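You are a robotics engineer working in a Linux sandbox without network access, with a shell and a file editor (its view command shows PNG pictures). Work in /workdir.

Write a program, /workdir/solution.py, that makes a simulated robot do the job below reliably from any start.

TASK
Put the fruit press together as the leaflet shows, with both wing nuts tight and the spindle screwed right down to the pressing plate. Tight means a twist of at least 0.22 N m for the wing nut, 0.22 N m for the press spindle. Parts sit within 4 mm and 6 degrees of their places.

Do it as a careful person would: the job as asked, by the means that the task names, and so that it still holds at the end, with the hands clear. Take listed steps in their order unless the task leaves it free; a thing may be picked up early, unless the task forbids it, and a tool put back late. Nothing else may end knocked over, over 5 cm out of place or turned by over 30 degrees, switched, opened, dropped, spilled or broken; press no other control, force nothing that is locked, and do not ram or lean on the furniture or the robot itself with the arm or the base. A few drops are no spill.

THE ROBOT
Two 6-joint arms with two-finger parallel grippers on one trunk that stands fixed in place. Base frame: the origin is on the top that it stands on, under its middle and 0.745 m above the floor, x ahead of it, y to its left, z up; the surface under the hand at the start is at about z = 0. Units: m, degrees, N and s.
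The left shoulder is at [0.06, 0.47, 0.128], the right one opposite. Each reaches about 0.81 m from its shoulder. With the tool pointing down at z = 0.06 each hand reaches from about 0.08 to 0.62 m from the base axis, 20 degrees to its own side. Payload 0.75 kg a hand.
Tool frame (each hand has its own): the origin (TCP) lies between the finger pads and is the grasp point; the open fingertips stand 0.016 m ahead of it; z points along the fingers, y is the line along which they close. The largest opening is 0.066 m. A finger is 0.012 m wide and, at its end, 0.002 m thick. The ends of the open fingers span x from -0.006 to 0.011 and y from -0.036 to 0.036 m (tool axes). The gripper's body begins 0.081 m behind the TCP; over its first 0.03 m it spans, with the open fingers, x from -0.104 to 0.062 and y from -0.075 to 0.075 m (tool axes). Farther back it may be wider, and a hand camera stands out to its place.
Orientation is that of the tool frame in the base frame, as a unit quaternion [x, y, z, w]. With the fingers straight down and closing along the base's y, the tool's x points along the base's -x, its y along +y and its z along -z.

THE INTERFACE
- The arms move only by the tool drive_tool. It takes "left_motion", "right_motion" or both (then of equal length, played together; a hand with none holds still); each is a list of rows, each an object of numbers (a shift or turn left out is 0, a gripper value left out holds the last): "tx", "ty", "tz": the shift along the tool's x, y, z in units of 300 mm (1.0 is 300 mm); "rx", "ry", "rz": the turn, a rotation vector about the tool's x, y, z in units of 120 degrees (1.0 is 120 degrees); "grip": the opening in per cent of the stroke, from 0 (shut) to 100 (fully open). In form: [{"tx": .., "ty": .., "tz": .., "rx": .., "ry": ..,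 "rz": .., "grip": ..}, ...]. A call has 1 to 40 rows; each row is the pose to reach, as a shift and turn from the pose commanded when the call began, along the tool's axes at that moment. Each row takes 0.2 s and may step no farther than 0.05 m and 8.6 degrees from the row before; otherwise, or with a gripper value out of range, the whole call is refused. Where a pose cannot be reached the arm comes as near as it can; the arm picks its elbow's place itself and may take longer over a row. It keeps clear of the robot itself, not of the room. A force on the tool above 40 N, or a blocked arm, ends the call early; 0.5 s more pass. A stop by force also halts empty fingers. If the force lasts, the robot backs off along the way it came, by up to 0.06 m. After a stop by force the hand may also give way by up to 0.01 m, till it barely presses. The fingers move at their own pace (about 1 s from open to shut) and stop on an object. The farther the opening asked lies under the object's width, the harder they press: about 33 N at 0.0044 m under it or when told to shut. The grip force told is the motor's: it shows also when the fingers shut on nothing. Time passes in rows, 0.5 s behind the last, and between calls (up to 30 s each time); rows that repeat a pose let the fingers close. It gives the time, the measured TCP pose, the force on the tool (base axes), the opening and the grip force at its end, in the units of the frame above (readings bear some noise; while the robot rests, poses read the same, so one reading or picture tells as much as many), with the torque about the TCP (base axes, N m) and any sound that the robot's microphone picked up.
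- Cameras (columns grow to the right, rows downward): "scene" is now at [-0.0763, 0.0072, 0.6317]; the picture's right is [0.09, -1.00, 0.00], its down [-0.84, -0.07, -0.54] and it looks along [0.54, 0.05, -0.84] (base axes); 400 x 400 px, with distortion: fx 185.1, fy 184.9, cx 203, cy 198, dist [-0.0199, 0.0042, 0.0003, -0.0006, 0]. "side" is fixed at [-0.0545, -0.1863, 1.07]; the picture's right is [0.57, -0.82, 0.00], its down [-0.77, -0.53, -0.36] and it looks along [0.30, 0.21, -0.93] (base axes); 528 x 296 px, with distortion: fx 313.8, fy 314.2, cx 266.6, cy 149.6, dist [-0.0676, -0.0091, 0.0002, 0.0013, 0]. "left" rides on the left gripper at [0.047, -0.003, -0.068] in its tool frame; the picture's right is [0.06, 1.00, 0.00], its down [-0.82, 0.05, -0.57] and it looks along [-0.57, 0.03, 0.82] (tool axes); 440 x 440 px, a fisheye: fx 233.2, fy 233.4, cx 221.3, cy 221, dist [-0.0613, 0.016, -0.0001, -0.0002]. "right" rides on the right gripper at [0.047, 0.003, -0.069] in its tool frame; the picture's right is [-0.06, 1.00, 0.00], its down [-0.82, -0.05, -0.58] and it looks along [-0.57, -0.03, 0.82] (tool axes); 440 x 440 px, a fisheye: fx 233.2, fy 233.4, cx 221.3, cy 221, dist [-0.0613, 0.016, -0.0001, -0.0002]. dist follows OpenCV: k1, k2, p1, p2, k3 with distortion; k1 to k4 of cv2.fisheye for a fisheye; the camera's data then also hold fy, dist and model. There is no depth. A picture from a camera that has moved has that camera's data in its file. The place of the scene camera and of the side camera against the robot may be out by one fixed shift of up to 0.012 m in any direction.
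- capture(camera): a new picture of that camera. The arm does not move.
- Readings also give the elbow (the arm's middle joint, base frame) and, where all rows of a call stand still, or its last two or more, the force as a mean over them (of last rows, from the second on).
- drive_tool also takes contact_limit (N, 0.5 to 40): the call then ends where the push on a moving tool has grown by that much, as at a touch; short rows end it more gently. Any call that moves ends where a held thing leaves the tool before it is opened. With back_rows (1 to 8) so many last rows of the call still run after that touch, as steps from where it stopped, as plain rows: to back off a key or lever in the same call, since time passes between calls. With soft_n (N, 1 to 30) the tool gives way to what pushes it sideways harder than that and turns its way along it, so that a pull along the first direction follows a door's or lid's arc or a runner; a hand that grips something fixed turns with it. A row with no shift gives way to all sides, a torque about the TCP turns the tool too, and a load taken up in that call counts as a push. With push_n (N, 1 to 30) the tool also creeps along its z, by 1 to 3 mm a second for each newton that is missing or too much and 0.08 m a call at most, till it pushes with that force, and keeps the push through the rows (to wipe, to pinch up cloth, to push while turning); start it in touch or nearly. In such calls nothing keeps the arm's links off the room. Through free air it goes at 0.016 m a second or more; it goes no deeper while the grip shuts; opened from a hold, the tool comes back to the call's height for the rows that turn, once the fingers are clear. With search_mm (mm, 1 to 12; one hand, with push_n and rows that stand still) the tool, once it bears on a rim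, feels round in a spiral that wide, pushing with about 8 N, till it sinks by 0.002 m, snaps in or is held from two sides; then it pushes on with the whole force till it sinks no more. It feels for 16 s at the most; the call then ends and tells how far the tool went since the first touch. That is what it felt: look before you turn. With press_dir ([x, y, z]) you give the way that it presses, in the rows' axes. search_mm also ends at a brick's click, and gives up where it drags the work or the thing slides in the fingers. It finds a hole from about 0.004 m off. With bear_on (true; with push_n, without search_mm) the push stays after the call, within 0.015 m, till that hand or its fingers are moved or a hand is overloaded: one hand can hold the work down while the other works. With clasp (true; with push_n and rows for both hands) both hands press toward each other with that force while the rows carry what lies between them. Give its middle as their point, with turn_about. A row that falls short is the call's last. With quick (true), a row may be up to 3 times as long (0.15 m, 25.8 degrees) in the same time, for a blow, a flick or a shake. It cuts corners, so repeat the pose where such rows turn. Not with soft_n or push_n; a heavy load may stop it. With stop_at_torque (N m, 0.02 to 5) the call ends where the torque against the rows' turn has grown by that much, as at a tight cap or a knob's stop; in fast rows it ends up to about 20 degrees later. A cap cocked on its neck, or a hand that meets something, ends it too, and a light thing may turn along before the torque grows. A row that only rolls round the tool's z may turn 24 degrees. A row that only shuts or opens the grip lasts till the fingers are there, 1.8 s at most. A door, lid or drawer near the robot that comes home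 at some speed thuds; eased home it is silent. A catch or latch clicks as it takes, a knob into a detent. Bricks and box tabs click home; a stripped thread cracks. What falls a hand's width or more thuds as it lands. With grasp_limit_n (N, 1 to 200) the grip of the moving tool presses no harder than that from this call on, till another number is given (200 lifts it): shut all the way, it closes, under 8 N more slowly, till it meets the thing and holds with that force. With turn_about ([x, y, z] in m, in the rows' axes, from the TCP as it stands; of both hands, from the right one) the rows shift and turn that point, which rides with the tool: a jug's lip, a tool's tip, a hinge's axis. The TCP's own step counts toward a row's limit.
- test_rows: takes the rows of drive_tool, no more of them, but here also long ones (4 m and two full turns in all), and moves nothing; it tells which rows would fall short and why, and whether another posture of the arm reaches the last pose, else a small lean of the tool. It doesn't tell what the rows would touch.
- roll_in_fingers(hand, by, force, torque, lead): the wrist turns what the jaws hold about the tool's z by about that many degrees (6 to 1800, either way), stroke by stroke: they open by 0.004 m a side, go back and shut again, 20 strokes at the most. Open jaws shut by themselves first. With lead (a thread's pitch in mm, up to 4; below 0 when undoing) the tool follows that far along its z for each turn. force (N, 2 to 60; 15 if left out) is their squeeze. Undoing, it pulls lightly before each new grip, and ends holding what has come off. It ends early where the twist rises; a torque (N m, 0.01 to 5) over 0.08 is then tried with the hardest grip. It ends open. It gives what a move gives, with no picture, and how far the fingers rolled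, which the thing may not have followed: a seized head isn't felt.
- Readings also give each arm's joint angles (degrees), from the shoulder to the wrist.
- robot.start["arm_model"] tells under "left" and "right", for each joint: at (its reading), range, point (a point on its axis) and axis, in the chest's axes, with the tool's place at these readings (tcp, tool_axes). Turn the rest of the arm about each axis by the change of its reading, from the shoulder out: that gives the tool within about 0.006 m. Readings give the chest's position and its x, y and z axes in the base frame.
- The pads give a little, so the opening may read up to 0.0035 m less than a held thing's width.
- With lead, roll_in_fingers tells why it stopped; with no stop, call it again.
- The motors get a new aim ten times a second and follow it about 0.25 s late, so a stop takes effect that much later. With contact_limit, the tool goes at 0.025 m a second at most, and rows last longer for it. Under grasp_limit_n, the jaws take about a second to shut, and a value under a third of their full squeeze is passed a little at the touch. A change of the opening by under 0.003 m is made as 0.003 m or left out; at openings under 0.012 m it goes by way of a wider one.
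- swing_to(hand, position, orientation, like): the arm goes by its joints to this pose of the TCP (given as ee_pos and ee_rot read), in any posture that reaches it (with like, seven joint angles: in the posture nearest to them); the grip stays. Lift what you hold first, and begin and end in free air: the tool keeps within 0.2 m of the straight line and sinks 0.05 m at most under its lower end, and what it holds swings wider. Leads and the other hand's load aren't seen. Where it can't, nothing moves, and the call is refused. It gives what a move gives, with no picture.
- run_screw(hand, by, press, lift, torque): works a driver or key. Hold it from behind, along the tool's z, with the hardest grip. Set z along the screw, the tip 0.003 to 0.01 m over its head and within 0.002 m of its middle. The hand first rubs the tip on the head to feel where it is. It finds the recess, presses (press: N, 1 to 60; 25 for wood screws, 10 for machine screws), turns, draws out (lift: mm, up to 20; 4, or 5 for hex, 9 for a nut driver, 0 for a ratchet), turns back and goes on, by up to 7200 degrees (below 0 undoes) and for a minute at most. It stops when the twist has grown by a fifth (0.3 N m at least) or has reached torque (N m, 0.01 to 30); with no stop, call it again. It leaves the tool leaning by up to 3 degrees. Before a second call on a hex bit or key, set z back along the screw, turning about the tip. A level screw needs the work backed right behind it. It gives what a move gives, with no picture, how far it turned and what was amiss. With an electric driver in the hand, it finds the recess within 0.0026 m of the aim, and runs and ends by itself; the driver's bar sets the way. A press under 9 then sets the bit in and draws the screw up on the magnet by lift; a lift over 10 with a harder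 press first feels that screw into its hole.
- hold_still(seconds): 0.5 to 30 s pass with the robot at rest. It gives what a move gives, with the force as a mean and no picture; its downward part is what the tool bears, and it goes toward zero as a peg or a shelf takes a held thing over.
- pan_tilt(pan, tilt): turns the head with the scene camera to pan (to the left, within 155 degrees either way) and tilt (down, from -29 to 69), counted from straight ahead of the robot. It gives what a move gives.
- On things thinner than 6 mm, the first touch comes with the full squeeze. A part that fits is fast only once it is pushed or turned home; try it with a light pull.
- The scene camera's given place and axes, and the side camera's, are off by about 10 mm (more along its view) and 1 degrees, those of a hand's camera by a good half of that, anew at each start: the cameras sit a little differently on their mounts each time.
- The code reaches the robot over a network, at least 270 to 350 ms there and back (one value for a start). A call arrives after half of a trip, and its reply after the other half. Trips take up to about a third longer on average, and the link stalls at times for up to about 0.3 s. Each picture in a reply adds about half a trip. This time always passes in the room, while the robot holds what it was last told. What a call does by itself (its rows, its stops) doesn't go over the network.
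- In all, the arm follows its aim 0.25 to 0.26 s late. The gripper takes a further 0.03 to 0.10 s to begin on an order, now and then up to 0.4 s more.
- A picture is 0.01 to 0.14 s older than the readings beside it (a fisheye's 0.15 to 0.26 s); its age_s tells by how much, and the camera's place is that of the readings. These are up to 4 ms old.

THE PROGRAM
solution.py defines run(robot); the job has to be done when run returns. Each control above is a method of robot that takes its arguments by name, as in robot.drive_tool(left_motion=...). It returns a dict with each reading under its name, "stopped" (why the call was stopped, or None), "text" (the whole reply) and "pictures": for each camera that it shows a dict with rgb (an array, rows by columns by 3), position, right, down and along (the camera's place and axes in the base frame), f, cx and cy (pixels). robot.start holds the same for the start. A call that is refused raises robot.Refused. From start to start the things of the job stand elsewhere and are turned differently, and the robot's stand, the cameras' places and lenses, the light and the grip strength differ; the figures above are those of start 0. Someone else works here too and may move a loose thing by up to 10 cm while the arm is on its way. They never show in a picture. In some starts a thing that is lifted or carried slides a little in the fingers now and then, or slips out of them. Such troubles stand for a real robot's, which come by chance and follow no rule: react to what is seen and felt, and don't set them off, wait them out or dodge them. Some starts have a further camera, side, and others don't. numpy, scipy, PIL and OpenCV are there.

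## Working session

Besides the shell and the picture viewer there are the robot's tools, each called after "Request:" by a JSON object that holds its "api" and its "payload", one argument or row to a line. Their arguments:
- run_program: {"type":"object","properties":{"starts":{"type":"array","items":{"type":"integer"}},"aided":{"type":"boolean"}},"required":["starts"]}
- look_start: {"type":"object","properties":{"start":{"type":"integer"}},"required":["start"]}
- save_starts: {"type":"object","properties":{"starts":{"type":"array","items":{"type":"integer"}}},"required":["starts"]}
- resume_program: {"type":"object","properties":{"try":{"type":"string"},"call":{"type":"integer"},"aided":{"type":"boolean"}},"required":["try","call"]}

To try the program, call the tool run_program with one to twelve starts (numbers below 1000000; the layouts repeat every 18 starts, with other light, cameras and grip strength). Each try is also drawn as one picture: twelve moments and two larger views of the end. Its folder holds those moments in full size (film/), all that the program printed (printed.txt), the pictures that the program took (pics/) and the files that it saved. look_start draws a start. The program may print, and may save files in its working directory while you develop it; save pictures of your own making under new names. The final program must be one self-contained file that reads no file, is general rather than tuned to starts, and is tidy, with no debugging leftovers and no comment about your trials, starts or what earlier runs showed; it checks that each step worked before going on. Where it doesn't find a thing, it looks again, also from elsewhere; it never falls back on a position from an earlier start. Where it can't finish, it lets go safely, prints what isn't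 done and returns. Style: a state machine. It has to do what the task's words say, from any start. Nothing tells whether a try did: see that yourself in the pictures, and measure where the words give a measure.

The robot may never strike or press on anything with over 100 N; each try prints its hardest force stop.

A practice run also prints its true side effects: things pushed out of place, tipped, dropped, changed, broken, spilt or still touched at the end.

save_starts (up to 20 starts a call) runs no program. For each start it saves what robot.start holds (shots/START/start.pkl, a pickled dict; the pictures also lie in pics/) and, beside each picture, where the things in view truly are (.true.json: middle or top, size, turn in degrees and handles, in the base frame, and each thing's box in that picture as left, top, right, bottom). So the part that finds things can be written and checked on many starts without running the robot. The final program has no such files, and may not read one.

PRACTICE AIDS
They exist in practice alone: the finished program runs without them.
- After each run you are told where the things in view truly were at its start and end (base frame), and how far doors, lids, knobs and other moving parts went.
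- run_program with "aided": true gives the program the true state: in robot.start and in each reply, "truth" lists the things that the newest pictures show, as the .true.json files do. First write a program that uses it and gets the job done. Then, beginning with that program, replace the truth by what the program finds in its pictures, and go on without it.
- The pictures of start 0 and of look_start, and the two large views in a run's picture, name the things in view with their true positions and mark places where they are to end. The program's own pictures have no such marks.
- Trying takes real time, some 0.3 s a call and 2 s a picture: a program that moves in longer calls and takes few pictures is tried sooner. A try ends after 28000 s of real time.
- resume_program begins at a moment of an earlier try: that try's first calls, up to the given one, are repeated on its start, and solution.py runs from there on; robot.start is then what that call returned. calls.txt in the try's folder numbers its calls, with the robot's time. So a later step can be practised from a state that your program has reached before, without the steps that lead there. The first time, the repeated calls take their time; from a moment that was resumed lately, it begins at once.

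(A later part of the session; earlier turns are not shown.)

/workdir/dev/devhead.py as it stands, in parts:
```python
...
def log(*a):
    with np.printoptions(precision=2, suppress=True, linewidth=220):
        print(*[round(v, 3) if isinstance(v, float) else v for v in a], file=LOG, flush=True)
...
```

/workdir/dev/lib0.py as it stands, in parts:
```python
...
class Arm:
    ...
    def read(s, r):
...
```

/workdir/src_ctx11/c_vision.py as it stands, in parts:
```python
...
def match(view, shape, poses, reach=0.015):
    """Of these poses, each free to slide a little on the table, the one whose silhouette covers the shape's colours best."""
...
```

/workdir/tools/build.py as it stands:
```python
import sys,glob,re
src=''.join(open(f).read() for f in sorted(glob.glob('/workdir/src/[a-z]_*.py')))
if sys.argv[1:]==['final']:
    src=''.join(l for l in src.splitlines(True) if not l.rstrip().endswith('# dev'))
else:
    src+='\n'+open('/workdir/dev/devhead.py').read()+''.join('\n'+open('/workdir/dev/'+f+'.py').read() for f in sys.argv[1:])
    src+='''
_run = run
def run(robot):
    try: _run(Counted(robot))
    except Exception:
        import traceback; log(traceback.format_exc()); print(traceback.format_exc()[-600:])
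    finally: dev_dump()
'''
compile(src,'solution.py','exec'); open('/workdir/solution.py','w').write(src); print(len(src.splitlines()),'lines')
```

```bash
cd /workdir && cat src/k_job.py
```

```text
# ----------------------------------------------------------------------- job

NEEDED = ('rack', 'rack', 'hoop', 'plate', 'beam', 'nut', 'nut', 'spindle')
PATIENCE = 10  # setbacks in one step before the job is given up


class Step:
    """One part of the leaflet: which kind goes into which seat of which holder."""

    def __init__(self, name, kind, holder, place, rim, count):
        self.name, self.kind, self.holder, self.rim = name, kind, holder, rim * MM
        self.places = [place @ S for S in turns(count)]
        self.thing, self.checked, self.tight, self.setbacks = None, False, False, 0

    def begin(self, thing):
        """Note the thing that has been put into the seat."""
        self.thing, self.checked, self.tight = thing, False, False

    @property
    def done(self):
        return self.checked and (self.tight or not PARTS[self.kind].thread)


def leaflet():
    """The steps in the leaflet's order: the left staves, the right ones, hoop, plate, beam, wing nuts and spindle."""
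    at = lambda x, z, yaw=0: placed(x * MM, 0, yaw, z * MM)
    steps = [Step('stave %d' % (k + 1), 'stave', 'base', turn(Z, 30 * k) @ at(SOCKET_RING, SOCKET_FLOOR, 90), SOCKET_TOP - SOCKET_FLOOR, 2)
             for k in range(12)]
    steps += [Step('hoop', 'hoop', 'base', at(0, HOOP_SEAT, 15), 11, 12), Step('pressing plate', 'plate', 'base', at(0, PLATE_FLOOR), 99, 12),
              Step('beam', 'beam', 'base', at(0, POST_TOP, 90), STUD_TOP - POST_TOP, 2)]
    steps += [Step(name, 'nut', 'base', turn(Z, yaw) @ at(POST, STUD_TOP - 3.4), 4, 24) for name, yaw in (('left wing nut', 90), ('right wing nut', -90))]
    return steps + [Step('spindle', 'spindle', 'beam', at(0, -0.7), BEAM_HEIGHT + 0.7, 24)]


def askew(T, aim):
    return gap(T, aim)[0] > 0.0035 or angle(T[:3, 2], aim[:3, 2]) > 5


class Job(Hands):
    """The state machine. Each state is a method that returns the next one."""

    def __init__(self, robot):
        super().__init__(robot)
        self.steps = leaflet()
        self.step, self.calibrated = self.steps[0], False

    def run(self, state=None):
        state = state or self.choose
        while state:
            try:
                state = state()
            except (Setback, self.robot.Refused) as trouble:
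                log('SETBACK', self.step.name, state.__name__, trouble)  # dev
                self.step.setbacks += 1
                self.trouble = trouble
                state = self.recover

    def choose(self):
        if not self.base:
            return self.survey
        if not self.calibrated:
            return self.calibrate
        self.step = next((step for step in self.steps if not step.done), None)
        if not self.step:
            return self.finish
        checkpoint(self, self.step)  # dev
        if self.missing():
            return self.find
        if any(arm.held for arm in self.arms):
            return self.place
        return self.pick if not self.step.thing else self.wind if self.step.checked else self.check

    def missing(self):
        return [thing for thing in self.world.things if thing.shape and not thing.seen and (not thing.holder or thing.holder.seen)]

    def goals(self):
        holder = self.world.all(self.step.holder)[0]
        return [Seat(holder, place, self.step.rim) for place in self.step.places]

    def survey(self):
        """Learn how the hand cameras sit, clear the view, and get the lay of the table from the head's camera."""
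        for arm in self.arms:
            arm.line(up(max(0.29 - arm.T[2, 3], MM)) @ shift(-0.1 * (arm.T[:3, 3] - arm.chain.shoulder) * [1, 1, 0]) @ arm.T, step=0.03, grip=OPEN)
            fits = [arm.see_fingers()]
            self.park(arm)
            fits.append(arm.see_fingers())
            arm.finger_view, score = max(fits, key=lambda found: found[1])
            log('MOUNT', [round(s, 2) for _, s in fits], gap(fits[0][0], fits[1][0]))  # dev
            if score < 0.45:
                raise Setback('cannot see the %s fingers well' % arm.hand)
            arm.mount = arm.finger_view
        found = []
        for pan, tilt in ((0, 62), (0, 52), (12, 60), (-12, 60)):
            self.robot.pan_tilt(pan=pan, tilt=tilt)
            more = survey(View(self.robot.capture(camera='scene')['pictures']['scene']))
            found += [(kind, T) for kind, T, _ in more if all(kind != other or gap(T, U)[0] > 0.05 for other, U in found)]
            kinds = [kind for kind, _ in found]
            if all(kinds.count(kind) >= SOUGHT[kind][0] for kind in ('base', 'rack', 'hoop', 'plate', 'beam', 'leaflet')):
                break
        if 'base' not in kinds:
            raise Setback('cannot find the base')
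        for kind, T in found:
            log('SURVEY', kind, T[:2, 3] / MM, heading(T[:3, 0]))  # dev
            if len(self.world.all(kind)) < SOUGHT[kind][0]:
                self.world.add(kind, T)
        self.base = self.world.all('base')[0]
        for kind in NEEDED:
            if len(self.world.all(kind)) < NEEDED.count(kind):
                self.world.add(kind, (self.world.all('block') * (kind == 'spindle') + self.world.all(kind) + [self.base])[0].T)
        for rack in self.world.all('rack'):
            for place in SLOTS:
                self.world.add('stave', rack.T @ place).attach(rack)
        return self.calibrate

    def calibrate(self):
        """Look at the base from all round with each hand, and learn from that where the hands truly are."""
        sightings, base = [], self.base
        for arm in self.arms:
            angles = self.vantages(arm, base.T[:3, 3] + 0.04 * Z, 0.27, (0, 15, 30), 0.04)
            spread, chosen = angles * [2, 2, 2, 1, 1, 0.5], [norm(angles - arm.q, axis=1).argmin()]
            while len(chosen) < 6 + min(self.step.setbacks, 3):
                chosen.append(norm(spread[:, None] - spread[chosen], axis=2).min(1).argmax())
            for q in sorted(angles[chosen], key=lambda q: q[5]):
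                self.go(arm, arm.chain.tool(q))
                view = arm.look()
                T, score = gauge(view, base)
                keep_fit(view, 'base', T, T, score)  # dev
                log('gauge', arm.hand, q, score)  # dev
                if score > 0.45:
                    sightings.append((arm, arm.read, inv(view.T) @ T))
        if any(sum(seer is arm for seer, _, _ in sightings) < 4 for arm in self.arms):
            self.locate(base)
            raise Setback('cannot see the base well')
        T, share = calibrate(sightings, base.T)
        if share < 0.75:
            raise Setback('the views of the base disagree')
        correction = shift(T[:3, 3] - base.T[:3, 3])
        for thing in self.world.things:
            if thing.kind not in ('mast', 'shoulder'):
                thing.T = correction @ thing.T
        base.T, base.seen, self.calibrated = T, True, True
        return self.choose

    def find(self):
        """Look closely at the nearest of the things whose place is not known for sure."""
        arm = min(self.arms, key=lambda arm: abs(arm.T[1, 3]))
        small = lambda thing: thing.kind in ('nut', 'spindle')
        thing = min(self.missing(), key=lambda thing: (thing.fallen, small(thing), norm(thing.middle - arm.T[:3, 3])))
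        if thing.holder:
            thing.T, thing.sure = self.verify(thing), True
        else:
            self.locate(thing)
        return self.choose

    def pick(self):
        loose = [thing for thing in self.world.all(self.step.kind) if all(thing is not step.thing for step in self.steps)]
        if len(loose) > 6:
            loose = sorted(loose, key=lambda thing: -thing.T[1, 3])[:-6]
        for thing in loose:
            thing.fallen |= self.step.setbacks > 2 and not thing.holder
        self.take(*self.planner.pick(loose, self.goals(), 3.0 * self.step.setbacks))
        return self.place

    def place(self):
        """Put the held thing into its seat, or down for a better hold."""
        arm = next(arm for arm in self.arms if arm.held)
        thing, goals = arm.held, self.goals() if arm.misses < 2 else []
        seat = self.planner.put(arm, goals)
        self.seat(arm, seat)
        if any(seat is goal for goal in goals):
            self.step.begin(thing)
            self.base.sure = False
            return self.check(arm)
        thing.T = self.verify(thing, arm)
        return self.choose

    def check(self, arm=None):
        """Look whether the step's part sits in its place; if not, it has to be taken anew."""
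        thing, self.step.thing = self.step.thing, None
        aim, thing.T = thing.T, self.verify(thing, arm)
        log('PLACED', self.step.name, (thing.T[:3, 3] - aim[:3, 3]) / MM, 'tilt %.1f' % angle(thing.T[:3, 2], aim[:3, 2]), 'clock', max(a.reply['clock'] for a in self.arms))  # dev
        if askew(thing.T, aim):
            thing.T = self.verify(thing)
            log('  second look', (thing.T[:3, 3] - aim[:3, 3]) / MM, 'tilt %.1f' % angle(thing.T[:3, 2], aim[:3, 2]))  # dev
            if askew(thing.T, aim):
                thing.fallen = True
                raise Setback('the %s sits askew' % thing.kind)
        thing.T = placed(*aim[:2, 3], heading(thing.T[:3, 0]), thing.T[2, 3]) if PARTS[thing.kind].thread else aim
        self.step.thing, self.step.checked = thing, True
        return self.choose

    def wind(self):
        self.screw(self.step.thing)
        log('TIGHT', self.step.name, self.step.thing.T[:3, 3] / MM)  # dev
        self.step.tight = True
        return self.choose

    def recover(self):
        """Note what has left the fingers, get them clear of whatever they are at, and doubt the place of what has fallen."""
        for arm in self.arms:
            if arm.robbed:
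                self.lose(arm)
            with suppress(Setback, self.robot.Refused):
                if self.world.clearance(arm, arm.q, arm.opening, 0.02) < 0.015 or arm.held:
                    if not arm.held:
                        arm.grip(min(arm.opening + PLAY, OPEN))
                    arm.line(up(0.025) @ arm.T if arm.held else arm.T @ up(-STANDOFF))
        for thing in self.world.things:
            if thing.fallen:
                thing.seen = False
                thing.attach(None)
        return self.choose if self.step.setbacks < PATIENCE else self.give_up

    def lose(self, arm):
        """Right over its seat a lost thing may have gone in. Else it has to be found, and the press looked over if it may have been hit."""
        thing, arm.held = arm.held, None
        thing.T = arm.T @ inv(arm.grasp)
        log('LOST', thing.kind, arm.T[:3, 3] / MM)  # dev
        seat = min(self.goals(), key=lambda seat: gap(seat_pose(seat), thing.T)[1])
        if norm((seat_pose(seat) - thing.T)[:2, 3]) < 0.008:
            thing.T = seat_pose(seat)
            thing.attach(seat.holder)
            self.step.begin(thing)
            return
        thing.T, thing.fallen = placed(*thing.middle[:2], heading(thing.T[:3, 0])), True
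        if gap(thing.T, self.base.T)[0] < 0.25:
            self.base.seen = False
            for step in self.steps:
                step.checked &= step.kind == 'stave' or step.tight

    def give_up(self):
        """Put down what is held, in several tries if need be, and tell what isn't done."""
        for arm in self.arms * 4:
            with suppress(Setback, self.robot.Refused):
                if arm.held and not arm.robbed:
                    self.seat(arm, self.planner.put(arm, []))
        print('Stopped: %s. Not done: %s.' % (self.trouble, ', '.join(step.name for step in self.steps if not step.done)))
        return self.finish

    def finish(self):
        for arm in self.arms:
            with suppress(Setback, self.robot.Refused):
                self.park(arm)
        log('FINISH', [step.name for step in self.steps if not step.done], 'setbacks', sum(step.setbacks for step in self.steps), 'clock', max(arm.reply['clock'] for arm in self.arms))  # dev


def run(robot):
    Job(robot).run()
```

```bash
cd /workdir && ls runs/022_start112 runs/022_start112/film | head -60; cat runs/022_start112/printed.txt; tail -5 runs/022_start112/calls.txt | cut -c1-200; cat dev/devhead.py; cat tools/dry.py | head -70
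```

```text
runs/022_start112:
calls.txt
cp_beam.pkl
cp_hoop.pkl
cp_left_wing_nut.pkl
cp_left_wing_nut_wind.pkl
cp_pressing_plate.pkl
cp_right_wing_nut.pkl
cp_right_wing_nut_wind.pkl
cp_spindle.pkl
cp_spindle_wind.pkl
cp_stave_1.pkl
cp_stave_10.pkl
cp_stave_11.pkl
cp_stave_12.pkl
cp_stave_2.pkl
cp_stave_3.pkl
cp_stave_4.pkl
cp_stave_5.pkl
cp_stave_6.pkl
cp_stave_7.pkl
cp_stave_8.pkl
cp_stave_9.pkl
film
film.png
log.txt
pics
printed.txt
rec.pkl
shots.pkl
solution.py

runs/022_start112/film:
00_0s.png
01_62s.png
02_99s.png
03_167s.png
04_268s.png
05_377s.png
06_578s.png
07_761s.png
08_938s.png
09_1157s.png
10_1356s.png
11_1597s.png
793 1588.9 s drive_tool
794 1590.5 s drive_tool
795 1590.8 s capture
796 1593.0 s drive_tool
797 1597.2 s drive_tool
import os, sys, time, pickle
LOG = open('log.txt', 'a') if os.path.exists('printed.txt') else sys.stdout
REC, SHOTS = [], []
def log(*a):
    with np.printoptions(precision=2, suppress=True, linewidth=220):
        print(*[round(v, 3) if isinstance(v, float) else v for v in a], file=LOG, flush=True)
def keep_shot(arm, picture):
    SHOTS.append(dict(pic=picture, hand=arm.hand, T=arm.T, q=arm.q, mount=arm.mount, fv=arm.finger_view, open=arm.opening, clock=arm.reply['clock'], fits=[], truth=getattr(arm.robot, 'truth', None) if isinstance(arm.robot, Counted) else None))
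    return len(SHOTS) - 1
def keep_fit(view, kind, T0, T, score, **kw):
    if hasattr(view, 'dev'): SHOTS[view.dev]['fits'].append(dict(kind=kind, T0=T0, T=T, score=score, **kw))
def dev_dump():
    pickle.dump(SHOTS, open('shots.pkl', 'wb')); pickle.dump(REC, open('rec.pkl', 'wb'))
import types
class Counted:
    def __init__(s, robot, n=0): s.r, s.n, s.start, s.Refused, s.truth = robot, n, robot.start, robot.Refused, None
    def __getattr__(s, name):
        def call(**k):
            out = getattr(s.r, name)(**k); s.n += 1
            text = out.get('text', '')
            if name == 'capture': s.truth = out.get('truth')
            for line in text.splitlines():
                if any(w in line.lower() for w in ('sound', 'heard', 'click', 'thud', 'crack', 'slip', 'left the')): log('TEXT', s.n, line[:200])
            return out
        return call
    def __reduce__(s): return (int, (s.n,))
def _module():
    m = types.ModuleType(__name__); m.__dict__.update(globals()); sys.modules[__name__] = m
def checkpoint(job, step):
    name = step.name.replace(' ', '_') + ('_wind' if step.thing else '')
    if not isinstance(job.robot, Counted) or name in CPS: return
    CPS.add(name); dev_dump() if step.kind != 'stave' else 0; _module(); job.trouble = None; pickle.dump(job, open('cp_%s.pkl' % name, 'wb')); log('CHECKPOINT', name, 'call', job.robot.n, 'clock', max(a.reply['clock'] for a in job.arms))
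CPS = set()
def restore(robot, path):
    _module(); job = pickle.load(open('/workdir/runs/' + path, 'rb')); robot.n = job.robot; job.robot = robot
    for a in job.arms: a.robot = robot
    return job
"""dry.py starts... : whole job against an ideal robot with perfect sight; shows plans and coding errors."""
exec(open('/workdir/tools/fake.py').read())
import io,json
def calibrate(s,b): return level(b),1
def fit(v,sh,T,*a,**k): return T,.7,100
def fit_mount(p,m,o): return m,1
def gauge(v,b): return b.T,.7
_s=search
def search(v,kind,c,span,step,yaws=(0,),*a,**k): return _s(v,kind,c,span,step,yaws,*a,**k) if not v.fisheye else [(.9,placed(*c,yaws[len(yaws)//2]))]
Chain.slack=lambda s,q:(np.zeros(6),np.zeros(6))
class V:
    fisheye=True; dev=0
    def __init__(s,T): s.T=T
Arm.look=lambda s:V(s.T@s.mount)
def keep_fit(*a,**k): pass
def detect(s,view,thing,centre,span):
    if thing.kind in('nut','spindle') and not getattr(thing,'put',0):
        thing.put=1
        for _ in range(999):
            xy=rng.uniform([.4,-.35],[.55,.03]) if thing.kind=='nut' else s.world.all('block')[0].T[:2,3]+rng.uniform(-.11,.11,2) if s.world.all('block') else rng.uniform([.4,-.4],[.55,-.3])
            T=placed(*xy,rng.uniform(0,360))@PARTS[thing.kind].rests[0]
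            if s.world.distance(apply(T,thing.skin()),.1,[thing]).min()>(.03 if thing.kind=='nut' else .001) and xy[0]<.57: break
        thing.T=T
    return True
Eyes.detect=detect
_take,_screw,_grip,_swivel,_tighten=Hands.take,Hands.screw,Arm.grip,Arm.swivel,Hands.tighten
G={}
def take(s,t,h): G['w']=h.width-.001; _take(s,t,h)
def screw(s,t): G['w']=PARTS[t.kind].thread.grip.width; G['t']=t; _screw(s,t)
def grip(s,o): _grip(s,o or G['w'])
def swivel(s,*a,**k): _swivel(s,*a,**k); t=G['t']; return t.T[2,3]-PARTS[t.kind].thread.end*MM<.001
def press(s,T,shake=0): s.follow(s.straight(T),free=False)
Hands.take,Hands.screw,Arm.grip,Arm.swivel,Hands.tighten=take,screw,grip,swivel,lambda *a:_tighten(*a) or True
def checkpoint(*a): pass
def verify(s,t,arm=None): t.seen=True; return t.T
Hands.verify=verify
for st in sys.argv[1:]:
    rng=np.random.default_rng(int(st)); LOG=open(f'/workdir/v/dry{st}.txt','w')
    r=Fake(int(st)); t=time.time(); run(r); print(st,'calls',r.n,'clock %.0f'%r.r['clock'],'cpu %.0f'%(time.time()-t),flush=True)
```

View /workdir/runs/022_start112/film.png

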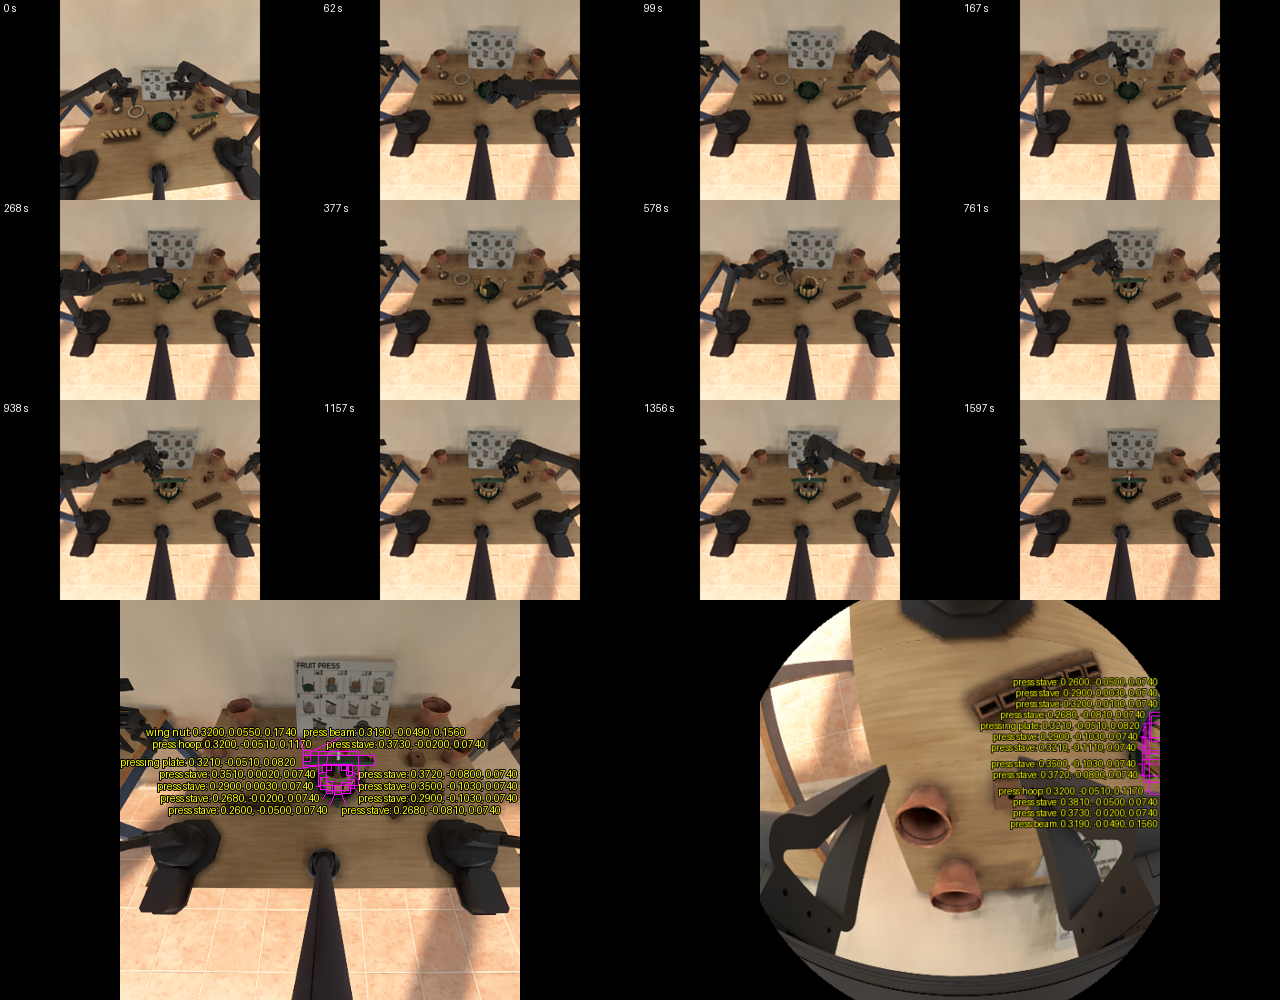

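```bash
cd /workdir && for s in 112 113 114 115 116 117 118 119 120 121 122 123; do echo "== $s"; awk '/CHECKPOINT left_wing_nut /,/CHECKPOINT spindle /' runs/022_start$s/log.txt | grep -E "PICK|table at|gripped|SETBACK|LOCATED|PUT" | cut -c1-150; done
```

```text
== 112
PICK nut [ 461.23 -165.15    8.95] cost 3.542 detours False right hold 3.1 lean 78 [35.16 47.88 55.62  3.83 87.02 17.78]
  table at 0.5 [0.41 1.11 2.76] [0.7, 1.6, -1.8]
  gripped 40.5 29.9 [ 0.14 -1.06  2.76]
PUT nut cost 0.12 goal [314.84  52.07 169.6 ] [  43.57   44.62   57.68   78.48   88.03 -104.36]
PICK nut [ 469.51 -255.36    8.97] cost 3.77 detours False right hold 3.6 lean 90 [  28.92   28.36   90.31    0.39   61.92 -118.98]
  table at -1.0 [-0.21  0.58  4.13] [-2.6, -1.4, -0.4]
  gripped 40.5 30.1 [ 1.06 -0.51  4.26]
SETBACK right wing nut pick the right arm was stopped
LOCATED nut [ 476.74 -255.93   11.5 ] yaw 64 moved 5.2
PICK nut [ 476.74 -255.93   11.5 ] cost 0.962 detours False right hold 0.8 lean 20 [ 34.5   23.99  97.79 -22.79  50.46  74.28]
  gripped 40.5 30.1 [0.37 0.13 0.9 ]
PUT nut cost 0.0 goal [ 316.13 -157.76  169.6 ] [ 58.05  17.21  74.35 -15.34 101.43 131.13]
== 113
PICK nut [ 434.58 -232.36    8.96] cost 5.792 detours False right hold 3.1 lean 78 [25.38 30.26 88.39 12.52 67.61 62.37]
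  table at 1.1 [-0.31  0.32  1.71] [-0.2, 0.1, 1.2]
  gripped 40.6 32.9 [-1.15  0.31  1.45]
PUT nut cost 0.021 goal [314.54  50.65 169.6 ] [  43.45   43.81   58.68   78.09   87.64 -103.31]
PICK nut [ 439.78 -349.5     8.95] cost 9.748 detours False right hold 3.6 lean -90 [ 16.23  18.2  107.48   1.74  53.83 -61.63]
  table at -0.4 [0.58 1.   3.6 ] [-1.8, -0.4, -0.6]
  gripped 40.6 33.0 [ 0.56 -0.02  3.52]
PUT nut cost 0.087 goal [ 313.61 -159.55  169.6 ] [ 22.27  27.49  98.8   75.6  107.9   50.44]
== 114
PICK nut [ 463.89 -178.66    8.99] cost 3.904 detours False right hold 3.1 lean 78 [31.66 44.22 62.62  7.68 82.13 37.08]
  table at 0.2 [-0.93  0.01  3.75] [-0.6, -1.1, 0.4]
  gripped 40.7 29.2 [-1.66  0.21  3.29]
PUT nut cost 0.653 goal [328.69  46.45 169.6 ] [  42.06   45.85   56.72   80.61   89.02 -102.27]
PICK nut [ 491.42 -108.49    8.96] cost 3.824 detours False right hold 3.6 lean 90 [ 38.52  48.24  54.06   0.8   77.81 119.75]
SETBACK right wing nut pick the nut is not where it was
LOCATED nut [521.37 -14.26   9.04] yaw -21 moved 98.9
PICK nut [521.37 -14.26   9.04] cost 6.565 detours False right hold 2.6 lean 66 [ 40.79  49.99  54.6   12.73  54.14 146.03]
  table at 0.9 [ 0.09 -0.99  2.34] [0.7, 0.4, -0.3]
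  gripped 7.4 28.8 [0.81 0.08 1.38]
SETBACK right wing nut pick missed the nut
LOCATED nut [510.05  -4.66   8.95] yaw -25 moved 16.3
PICK nut [510.05  -4.66   8.95] cost 9.65 detours False right hold 2.4 lean -60 [ 42.52  47.12  61.02  14.21  45.31 -29.79]
  table at -0.7 [-1.77 -0.79  0.13] [2.0, 0.2, 0.2]
  gripped 40.0 29.0 [-1.09 -1.33  0.83]
PUT nut cost 0.0 goal [ 325.35 -163.42  169.6 ] [ 74.33  18.71  91.56 -54.76  97.31 -58.58]
== 115
PICK nut [ 423.16 -109.42    8.96] cost 5.342 detours False right hold 3.1 lean 78 [38.26 37.13 75.91 13.56 66.8  89.66]
  table at -0.3 [0.43 0.37 3.08] [-3.5, -2.4, 0.3]
  gripped 40.6 20.8 [-0.92  0.33  2.77]
PUT nut cost 0.773 goal [313.75 155.93 169.6 ] [ 51.81  53.21  40.48  77.68  68.21 -88.19]
PICK nut [ 500.78 -105.21    8.97] cost 8.568 detours False right hold 3.6 lean 90 [39.51 57.44 36.3  -0.18 86.05  7.21]
  table at 2.9 [-0.44 -0.11  0.09] [-7.0, -5.4, -0.1]
  gripped 40.6 20.9 [-3.27 -0.12  0.43]
PUT nut cost 4.84 goal [316.64 -53.97 169.6 ] [  33.8    41.66   84.22   96.28  108.4  -123.17]
== 116
PICK nut [ 454.37 -336.41    8.95] cost 4.742 detours False right hold 3.1 lean 78 [  20.66   14.14  115.04   -4.72   39.97 -163.31]
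  table at 0.3 [0.97 0.15 3.17] [-2.1, -0.3, 0.1]
  gripped 40.6 29.0 [-1.39  0.21  2.83]
PUT nut cost 0.255 goal [318.84  53.87 169.6 ] [  43.37   47.09   53.31   79.01   90.02 -100.98]
PICK nut [ 424.76 -217.38    8.98] cost 3.686 detours False right hold 3.6 lean -90 [34.83 24.75 96.57 -0.29 57.95  1.4 ]
  table at -1.2 [1.16 1.11 4.43] [-1.4, 0.2, 1.2]
  gripped 40.5 29.4 [ 0.39 -0.09  4.39]
PUT nut cost 0.107 goal [ 317.59 -156.19  169.6 ] [ 22.62  28.28  97.48  76.21 108.24  52.62]
== 117
PICK nut [ 459.57 -208.42    8.98] cost 3.712 detours False right hold 3.1 lean 78 [27.04 36.47 77.09 11.46 72.46 58.53]
  table at 2.3 [ 0.63 -0.28  1.75] [0.6, 0.7, 1.7]
  gripped 40.6 33.0 [ 0.35 -0.1   1.74]
PUT nut cost 0.321 goal [321.44  56.2  169.6 ] [  43.42   47.46   53.06   79.28   89.34 -101.14]
PICK nut [508.83 -39.47   8.96] cost 22.513 detours True right hold 6.0 lean -90 [ 40.62  54.15  44.23  10.5   70.92 136.93]
  table at 2.6 [-0.16 -1.05  0.92] [2.4, 0.6, 3.7]
  gripped 12.7 33.6 [0.68 0.02 1.3 ]
PUT nut cost 15.52 spot [ 149. -150.   11.] [ 75.95  10.23 119.72  -0.88  52.74 -13.96]
PICK nut [ 136.5  -149.08   10.58] cost 1.52 detours False right hold 1.5 lean -38 [106.56  20.98 123.35 -53.76  68.91 142.61]
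  table at -0.3 [ 0.04 -2.73  3.36] [0.6, -2.3, -0.6]
  gripped 0.0 24.1 [2.04 3.06 1.73]
SETBACK right wing nut pick missed the nut
LOCATED nut [ 151.72 -153.35    8.98] yaw -61 moved 15.9
PICK nut [ 151.72 -153.35    8.98] cost 7.029 detours False right hold 3.6 lean -90 [ 73.79   7.34 124.04   1.41  47.65  43.55]
  table at 0.1 [-0.32 -0.09  2.49] [0.6, -2.8, 2.1]
  gripped 0.0 26.1 [-0.44 -0.48  2.29]
SETBACK right wing nut pick missed the nut
LOCATED nut [ 176.68 -137.61   11.5 ] yaw 105 moved 28.8
PICK nut [ 176.68 -137.61   11.5 ] cost 2.592 detours False right hold 1.4 lean 35 [ 89.62   8.1  129.55 -51.58  45.42 113.19]
  gripped 40.6 33.1 [-0.79  0.15  0.38]
PUT nut cost 0.0 goal [ 321.18 -153.53  169.6 ] [ 65.53  15.13  81.56 -31.85  95.05 110.79]
== 118
PICK nut [ 511.03 -204.83    8.96] cost 4.476 detours False right hold 3.1 lean 78 [ 24.17  36.37  77.44  13.95  62.55 102.61]
  table at 1.4 [1.02 0.61 2.37] [-4.1, -2.6, 0.6]
  gripped 40.7 22.3 [-0.61  0.4   2.21]
PUT nut cost 0.843 goal [310.84  56.92 169.6 ] [  44.08   45.06   58.53   81.37   87.63 -101.75]
PICK nut [ 426.82 -271.53    8.95] cost 3.6 detours False right hold 3.6 lean -90 [ 27.27  21.54 101.98   1.19  56.61 -69.94]
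  table at -0.5 [ 0.89 -0.68  3.96] [-1.2, -0.6, 1.2]
  gripped 40.5 22.0 [-0.64  0.3   3.89]
PUT nut cost 0.0 goal [ 311.17 -153.24  169.6 ] [ 23.22  27.68  99.22  76.45 107.07  50.86]
== 119
PICK nut [ 523.08 -207.97    8.95] cost 5.27 detours False right hold 3.1 lean 78 [  33.95   34.85   79.93  -10.45   57.8  -131.45]
  table at 2.2 [-0.5  -0.2   1.39] [2.0, 1.0, 0.7]
  gripped 40.7 33.5 [-0.49  0.31  1.27]
PUT nut cost 0.089 goal [318.    58.58 169.6 ] [ 43.89  47.86  51.52  78.36  89.72 -98.85]
PICK nut [ 457.76 -221.86    8.95] cost 3.873 detours False right hold 3.6 lean 90 [  33.31   28.67   89.82   -0.46   61.51 -132.53]
  table at 0.4 [-0.6   0.38  3.03] [0.6, -0.7, 1.1]
  gripped 40.3 33.3 [ 0.68 -0.52  3.08]
PUT nut cost 0.774 goal [ 319.39 -151.33  169.6 ] [  23.13   28.93   96.46   78.03  108.9  -126.71]
== 120
PICK nut [ 488.06 -214.52    8.96] cost 4.008 detours False right hold 3.1 lean 78 [24.12 33.72 82.15 14.05 62.88 92.66]
  table at 0.5 [-0.52  1.15  2.71] [-2.8, -0.9, -0.9]
  gripped 40.6 33.0 [-1.16  0.64  1.69]
PUT nut cost 0.113 goal [320.6   52.81 169.6 ] [ 43.1   47.74  51.63  78.39  90.95 -97.47]
PICK nut [ 419.06 -263.18    8.99] cost 3.846 detours False right hold 3.6 lean -90 [ 30.25  20.13 104.3   -0.51  54.82   8.12]
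  table at -1.0 [0.36 0.52 4.35] [-2.1, -2.2, -1.2]
  gripped 40.3 32.7 [ 0.34 -0.46  4.24]
PUT nut cost 0.085 goal [ 319.03 -157.32  169.6 ] [ 22.31  27.83  97.31  75.38 107.54  51.79]
== 121
PICK nut [ 504.08 -159.3     9.01] cost 6.229 detours False right hold 3.1 lean 78 [29.15 49.62 52.57 11.81 82.71 69.5 ]
  table at 2.8 [ 0.81 -0.14  0.77] [-0.3, -1.2, -0.9]
  gripped 40.7 20.6 [-0.03 -0.4   0.82]
PUT nut cost 1.329 goal [323.34 156.22 169.6 ] [ 51.11  53.82  40.91  80.52  67.32 -91.17]
PICK nut [ 377.57 -160.94    8.96] cost 5.237 detours False right hold 3.6 lean -90 [ 44.47  25.9   94.58   0.82  58.95 114.63]
  table at 0.5 [-0.38  0.34  2.94] [-0.1, 0.0, 2.4]
  gripped 40.7 21.0 [-0.44  0.1   2.93]
PUT nut cost 1.886 goal [323.57 -53.78 169.6 ] [ 33.33  37.06  82.8   85.11 100.01  60.09]
== 122
PICK nut [ 501.46 -102.45    8.98] cost 12.684 detours False right hold 3.6 lean -90 [ 40.24  54.72  41.6   -0.01  83.98 113.21]
SETBACK left wing nut pick the nut is not where it was
LOCATED nut [537.1  -33.43   8.97] yaw -142 moved 77.7
PICK nut [537.1  -33.43   8.97] cost 13.674 detours False left hold 1.9 lean -48 [ 44.87  49.68  61.73  11.74  26.96 -14.81]
SETBACK left wing nut pick the nut is not where it was
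LOCATED nut [538.54 -33.13   8.98] yaw -151 moved 1.5
PICK nut [538.54 -33.13   8.98] cost 17.281 detours False left hold 2.3 lean 57 [ 43.06  55.06  48.    14.17  46.08 155.57]
  table at 0.5 [-2.65  0.06  1.41] [5.1, -4.9, 0.4]
  gripped 8.3 32.7 [-0.03 -3.3   0.96]
SETBACK left wing nut pick missed the nut
LOCATED nut [554.02 -26.62   8.98] yaw -163 moved 16.5
PICK nut [450.54 -47.69   8.93] cost 19.986 detours False right hold 3.6 lean 90 [47.38 57.28 36.59 -0.37 84.97 -0.12]
  table at 1.2 [0.13 0.9  2.15] [-2.1, -1.7, 0.9]
  gripped 40.6 33.2 [ 0.06 -0.43  0.86]
PUT nut cost 5.903 goal [320.25 157.92 169.6 ] [ 84.15  56.54  43.6  -94.91  70.09  99.93]
PICK nut [554.02 -26.62   8.98] cost 31.893 detours True right hold 6.0 lean 90 [ 45.51  54.38  47.02 -16.52  53.63  35.05]
  table at 2.7 [-0.23 -1.75 -0.51] [0.0, 0.7, -0.3]
  gripped 12.5 33.3 [-1.41  1.58 -1.61]
PUT nut cost 16.28 spot [ 312.21 -304.5    11.  ] [ 55.22  14.73 122.19 -37.33  66.49 135.74]
PICK nut [ 322.12 -300.6    10.23] cost 2.28 detours False right hold 2.3 lean 57 [33.25 28.98 97.21 -0.4  86.95 -2.79]
  table at 1.9 [0.67 0.55 1.65] [-0.5, -1.4, 2.3]
  gripped 39.4 32.5 [-0.23 -0.23  1.73]
PUT nut cost 0.0 goal [320.86 -52.26 169.6 ] [ 77.5   35.79  60.39 -55.06 102.86 103.02]
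== 123
PICK nut [ 501.83 -110.74   11.47] cost 1.4 detours False right hold 1.4 lean 35 [ 49.12  37.43  79.2  -39.05  50.13  81.7 ]
  gripped 40.7 24.7 [-2.18  1.79 -0.1 ]
PUT nut cost 0.0 goal [315.33 105.35 169.6 ] [ 70.43  37.27  45.76 -15.01  66.82  28.66]
PICK nut [ 448.8  -189.82    8.99] cost 4.077 detours False right hold 3.1 lean 78 [  39.13   24.02   99.08   -8.26   46.42 -146.78]
  table at 2.4 [-0.86 -0.9   0.7 ] [-2.1, 0.2, 0.5]
  gripped 40.7 24.9 [ 1.26 -0.89  0.72]
PUT nut cost 0.0 goal [ 314.21 -104.68  169.6 ] [ 80.26  30.07  83.42 -69.43 104.   116.79]
```

```bash
cd /workdir && cat > tools/nutstat.py <<'EOF'
import glob,re,collections
S=collections.defaultdict(list)
for f in sorted(glob.glob('/workdir/runs/02[0-9]_start*/log.txt')):
    cur=None
    for l in open(f):
        m=re.match(r'PICK (\w+) \[\s*(\S+)\s+(\S+)\s+(\S+)\s*\].*hold (\S+) lean (\S+)',l)
        if m: cur=m
        elif l.startswith('  gripped') and cur:
            w=float(l.split()[1]); k=cur.group(1)
            if k=='nut':
                z=float(cur.group(4)); st='lie' if z<9.5 else 'up' if z>11.2 else 'tilt'
                ok=(w>36) if float(cur.group(5))!=6.0 else 9<w<15
                S[(st,cur.group(5),cur.group(6))].append((ok,f.split('/')[3],w))
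            cur=None
for k in sorted(S,key=lambda k:(k[0],float(k[2]))):
    v=S[k]; print(k,sum(o for o,_,_ in v),'/',len(v),[(r,w) for o,r,w in v if not o])
EOF
python tools/nutstat.py; grep -h SETBACK runs/02[02]_start*/log.txt | sed -E 's/stave [0-9]+/stave/; s/(left|right) //g' | sort | uniq -c | sort -rn
```

```text
('lie', '3.6', '-90') 11 / 12 [('022_start117', 0.0)]
('lie', '6.0', '-90') 1 / 1 []
('lie', '3.0', '-75') 1 / 1 []
('lie', '2.4', '-60') 1 / 1 []
('lie', '2.3', '57') 1 / 2 [('022_start122', 8.3)]
('lie', '2.6', '66') 1 / 2 [('022_start114', 7.4)]
('lie', '3.1', '78') 27 / 27 []
('lie', '3.6', '90') 7 / 7 []
('lie', '6.0', '90') 2 / 2 []
('lie', '5.0', '124') 1 / 1 []
('tilt', '1.5', '-38') 0 / 1 [('022_start117', 0.0)]
('tilt', '2.3', '57') 1 / 1 []
('up', '0.8', '20') 1 / 1 []
('up', '1.4', '35') 3 / 3 []
      8 SETBACK hoop find cannot find the nut
      6 SETBACK wing nut pick the nut is not where it was
      4 SETBACK wing nut pick missed the nut
      2 SETBACK pressing plate place the arm was stopped
      2 SETBACK pressing plate pick the plate is not where it was
      1 SETBACK wing nut place the arm was stopped
      1 SETBACK wing nut pick the arm was stopped
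      1 SETBACK wing nut pick out of reach
      1 SETBACK spindle wind something is in the way
      1 SETBACK spindle wind out of reach
```

```bash
cd /workdir && cat > tools/unused.py <<'EOF'
import ast,re,collections
src=open('/workdir/solution.py').read(); t=ast.parse(src)
defs=collections.OrderedDict(); uses=collections.Counter()
for n in ast.walk(t):
    if isinstance(n,(ast.FunctionDef,ast.ClassDef)): defs[n.name]=n.lineno
    elif isinstance(n,ast.Name):
        if isinstance(n.ctx,ast.Load): uses[n.id]+=1
        else: defs.setdefault(n.id,n.lineno)
    elif isinstance(n,ast.Attribute):
        if isinstance(n.ctx,ast.Load): uses[n.attr]+=1
        else: defs.setdefault(n.attr,n.lineno)
    elif isinstance(n,(ast.Import,ast.ImportFrom)):
        for a in n.names: defs[a.asname or a.name]=n.lineno
print('never read:',[(k,v) for k,v in defs.items() if not uses[k] and not k.startswith('__') and k!='_'])
for f in ast.walk(t):
    if isinstance(f,ast.FunctionDef):
        loads={n.id for n in ast.walk(f) if isinstance(n,ast.Name) and isinstance(n.ctx,ast.Load)}
        stores={n.id for n in ast.walk(f) if isinstance(n,ast.Name) and not isinstance(n.ctx,ast.Load)}|{a.arg for a in f.args.args}
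        left=stores-loads-{'_','self'}
        if left: print('unused in',f.name,f.lineno,left)
import builtins
known=set(defs)|set(dir(builtins))|{a.arg for n in ast.walk(t) if isinstance(n,ast.arguments) for a in n.args+n.kwonlyargs+[x for x in (n.vararg,n.kwarg) if x]}|{h.name for h in ast.walk(t) if isinstance(h,ast.ExceptHandler)}
print('undefined:',{n.id for n in ast.walk(t) if isinstance(n,ast.Name) and n.id not in known})
# defaults that no call overrides
calls=collections.defaultdict(list)
for n in ast.walk(t):
    if isinstance(n,ast.Call):
        name=n.func.id if isinstance(n.func,ast.Name) else n.func.attr if isinstance(n.func,ast.Attribute) else None
        calls[name].append((len(n.args)+99*any(isinstance(a,ast.Starred) for a in n.args),{k.arg for k in n.keywords}))
for f in ast.walk(t):
    if isinstance(f,ast.FunctionDef) and f.name!='__init__':
        args=[a.arg for a in f.args.args if a.arg!='self']
        for i,a in list(enumerate(args))[len(args)-len(f.args.defaults):]:
            if not any(n>i or a in kw or None in kw for n,kw in calls[f.name]): print('default never overridden',f.name,a)
print('longest line',max(map(len,src.splitlines())), 'over 150:',sum(len(l)>150 for l in src.splitlines()))
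EOF
cp solution.py /tmp/dev_solution.py; python tools/build.py final && python tools/unused.py; grep -n "\.all\b" solution.py | grep -v "\.all(" ; grep -n "job.run\|\.run(" dev/*.py tools/*.sh | head; cp /tmp/dev_solution.py solution.py
```

```text
1936 lines
never read: [('level', 83)]
unused in search 503 {'score'}
undefined: set()
default never overridden wrap period
default never overridden search count
default never overridden search apart
default never overridden search keep
default never overridden match reach
default never overridden jacobian point
default never overridden route margin
default never overridden run state
longest line 158 over 150: 3
141:        self.all = dict(A=A, B=B, N1=N1, N2=N2, finish=finish, index=np.arange(len(A)))
142:        self.lines = pick(self.all, convex)
dev/res.py:1:def run(robot): restore(robot, '014_start4/cp_hoop.pkl').run()
dev/x3.py:53:def run(robot): Exp(robot).run()
dev/x5.py:50:def run(robot): Exp(robot).run()
dev/x7.py:46:def run(robot): Exp(robot).run()
tools/res.sh:3:cd /workdir; echo "def run(robot): restore(robot, '$1/cp_$2.pkl').run()" > dev/res.py; python tools/build.py res; grep "CHECKPOINT $2 " runs/$1/log.txt
```

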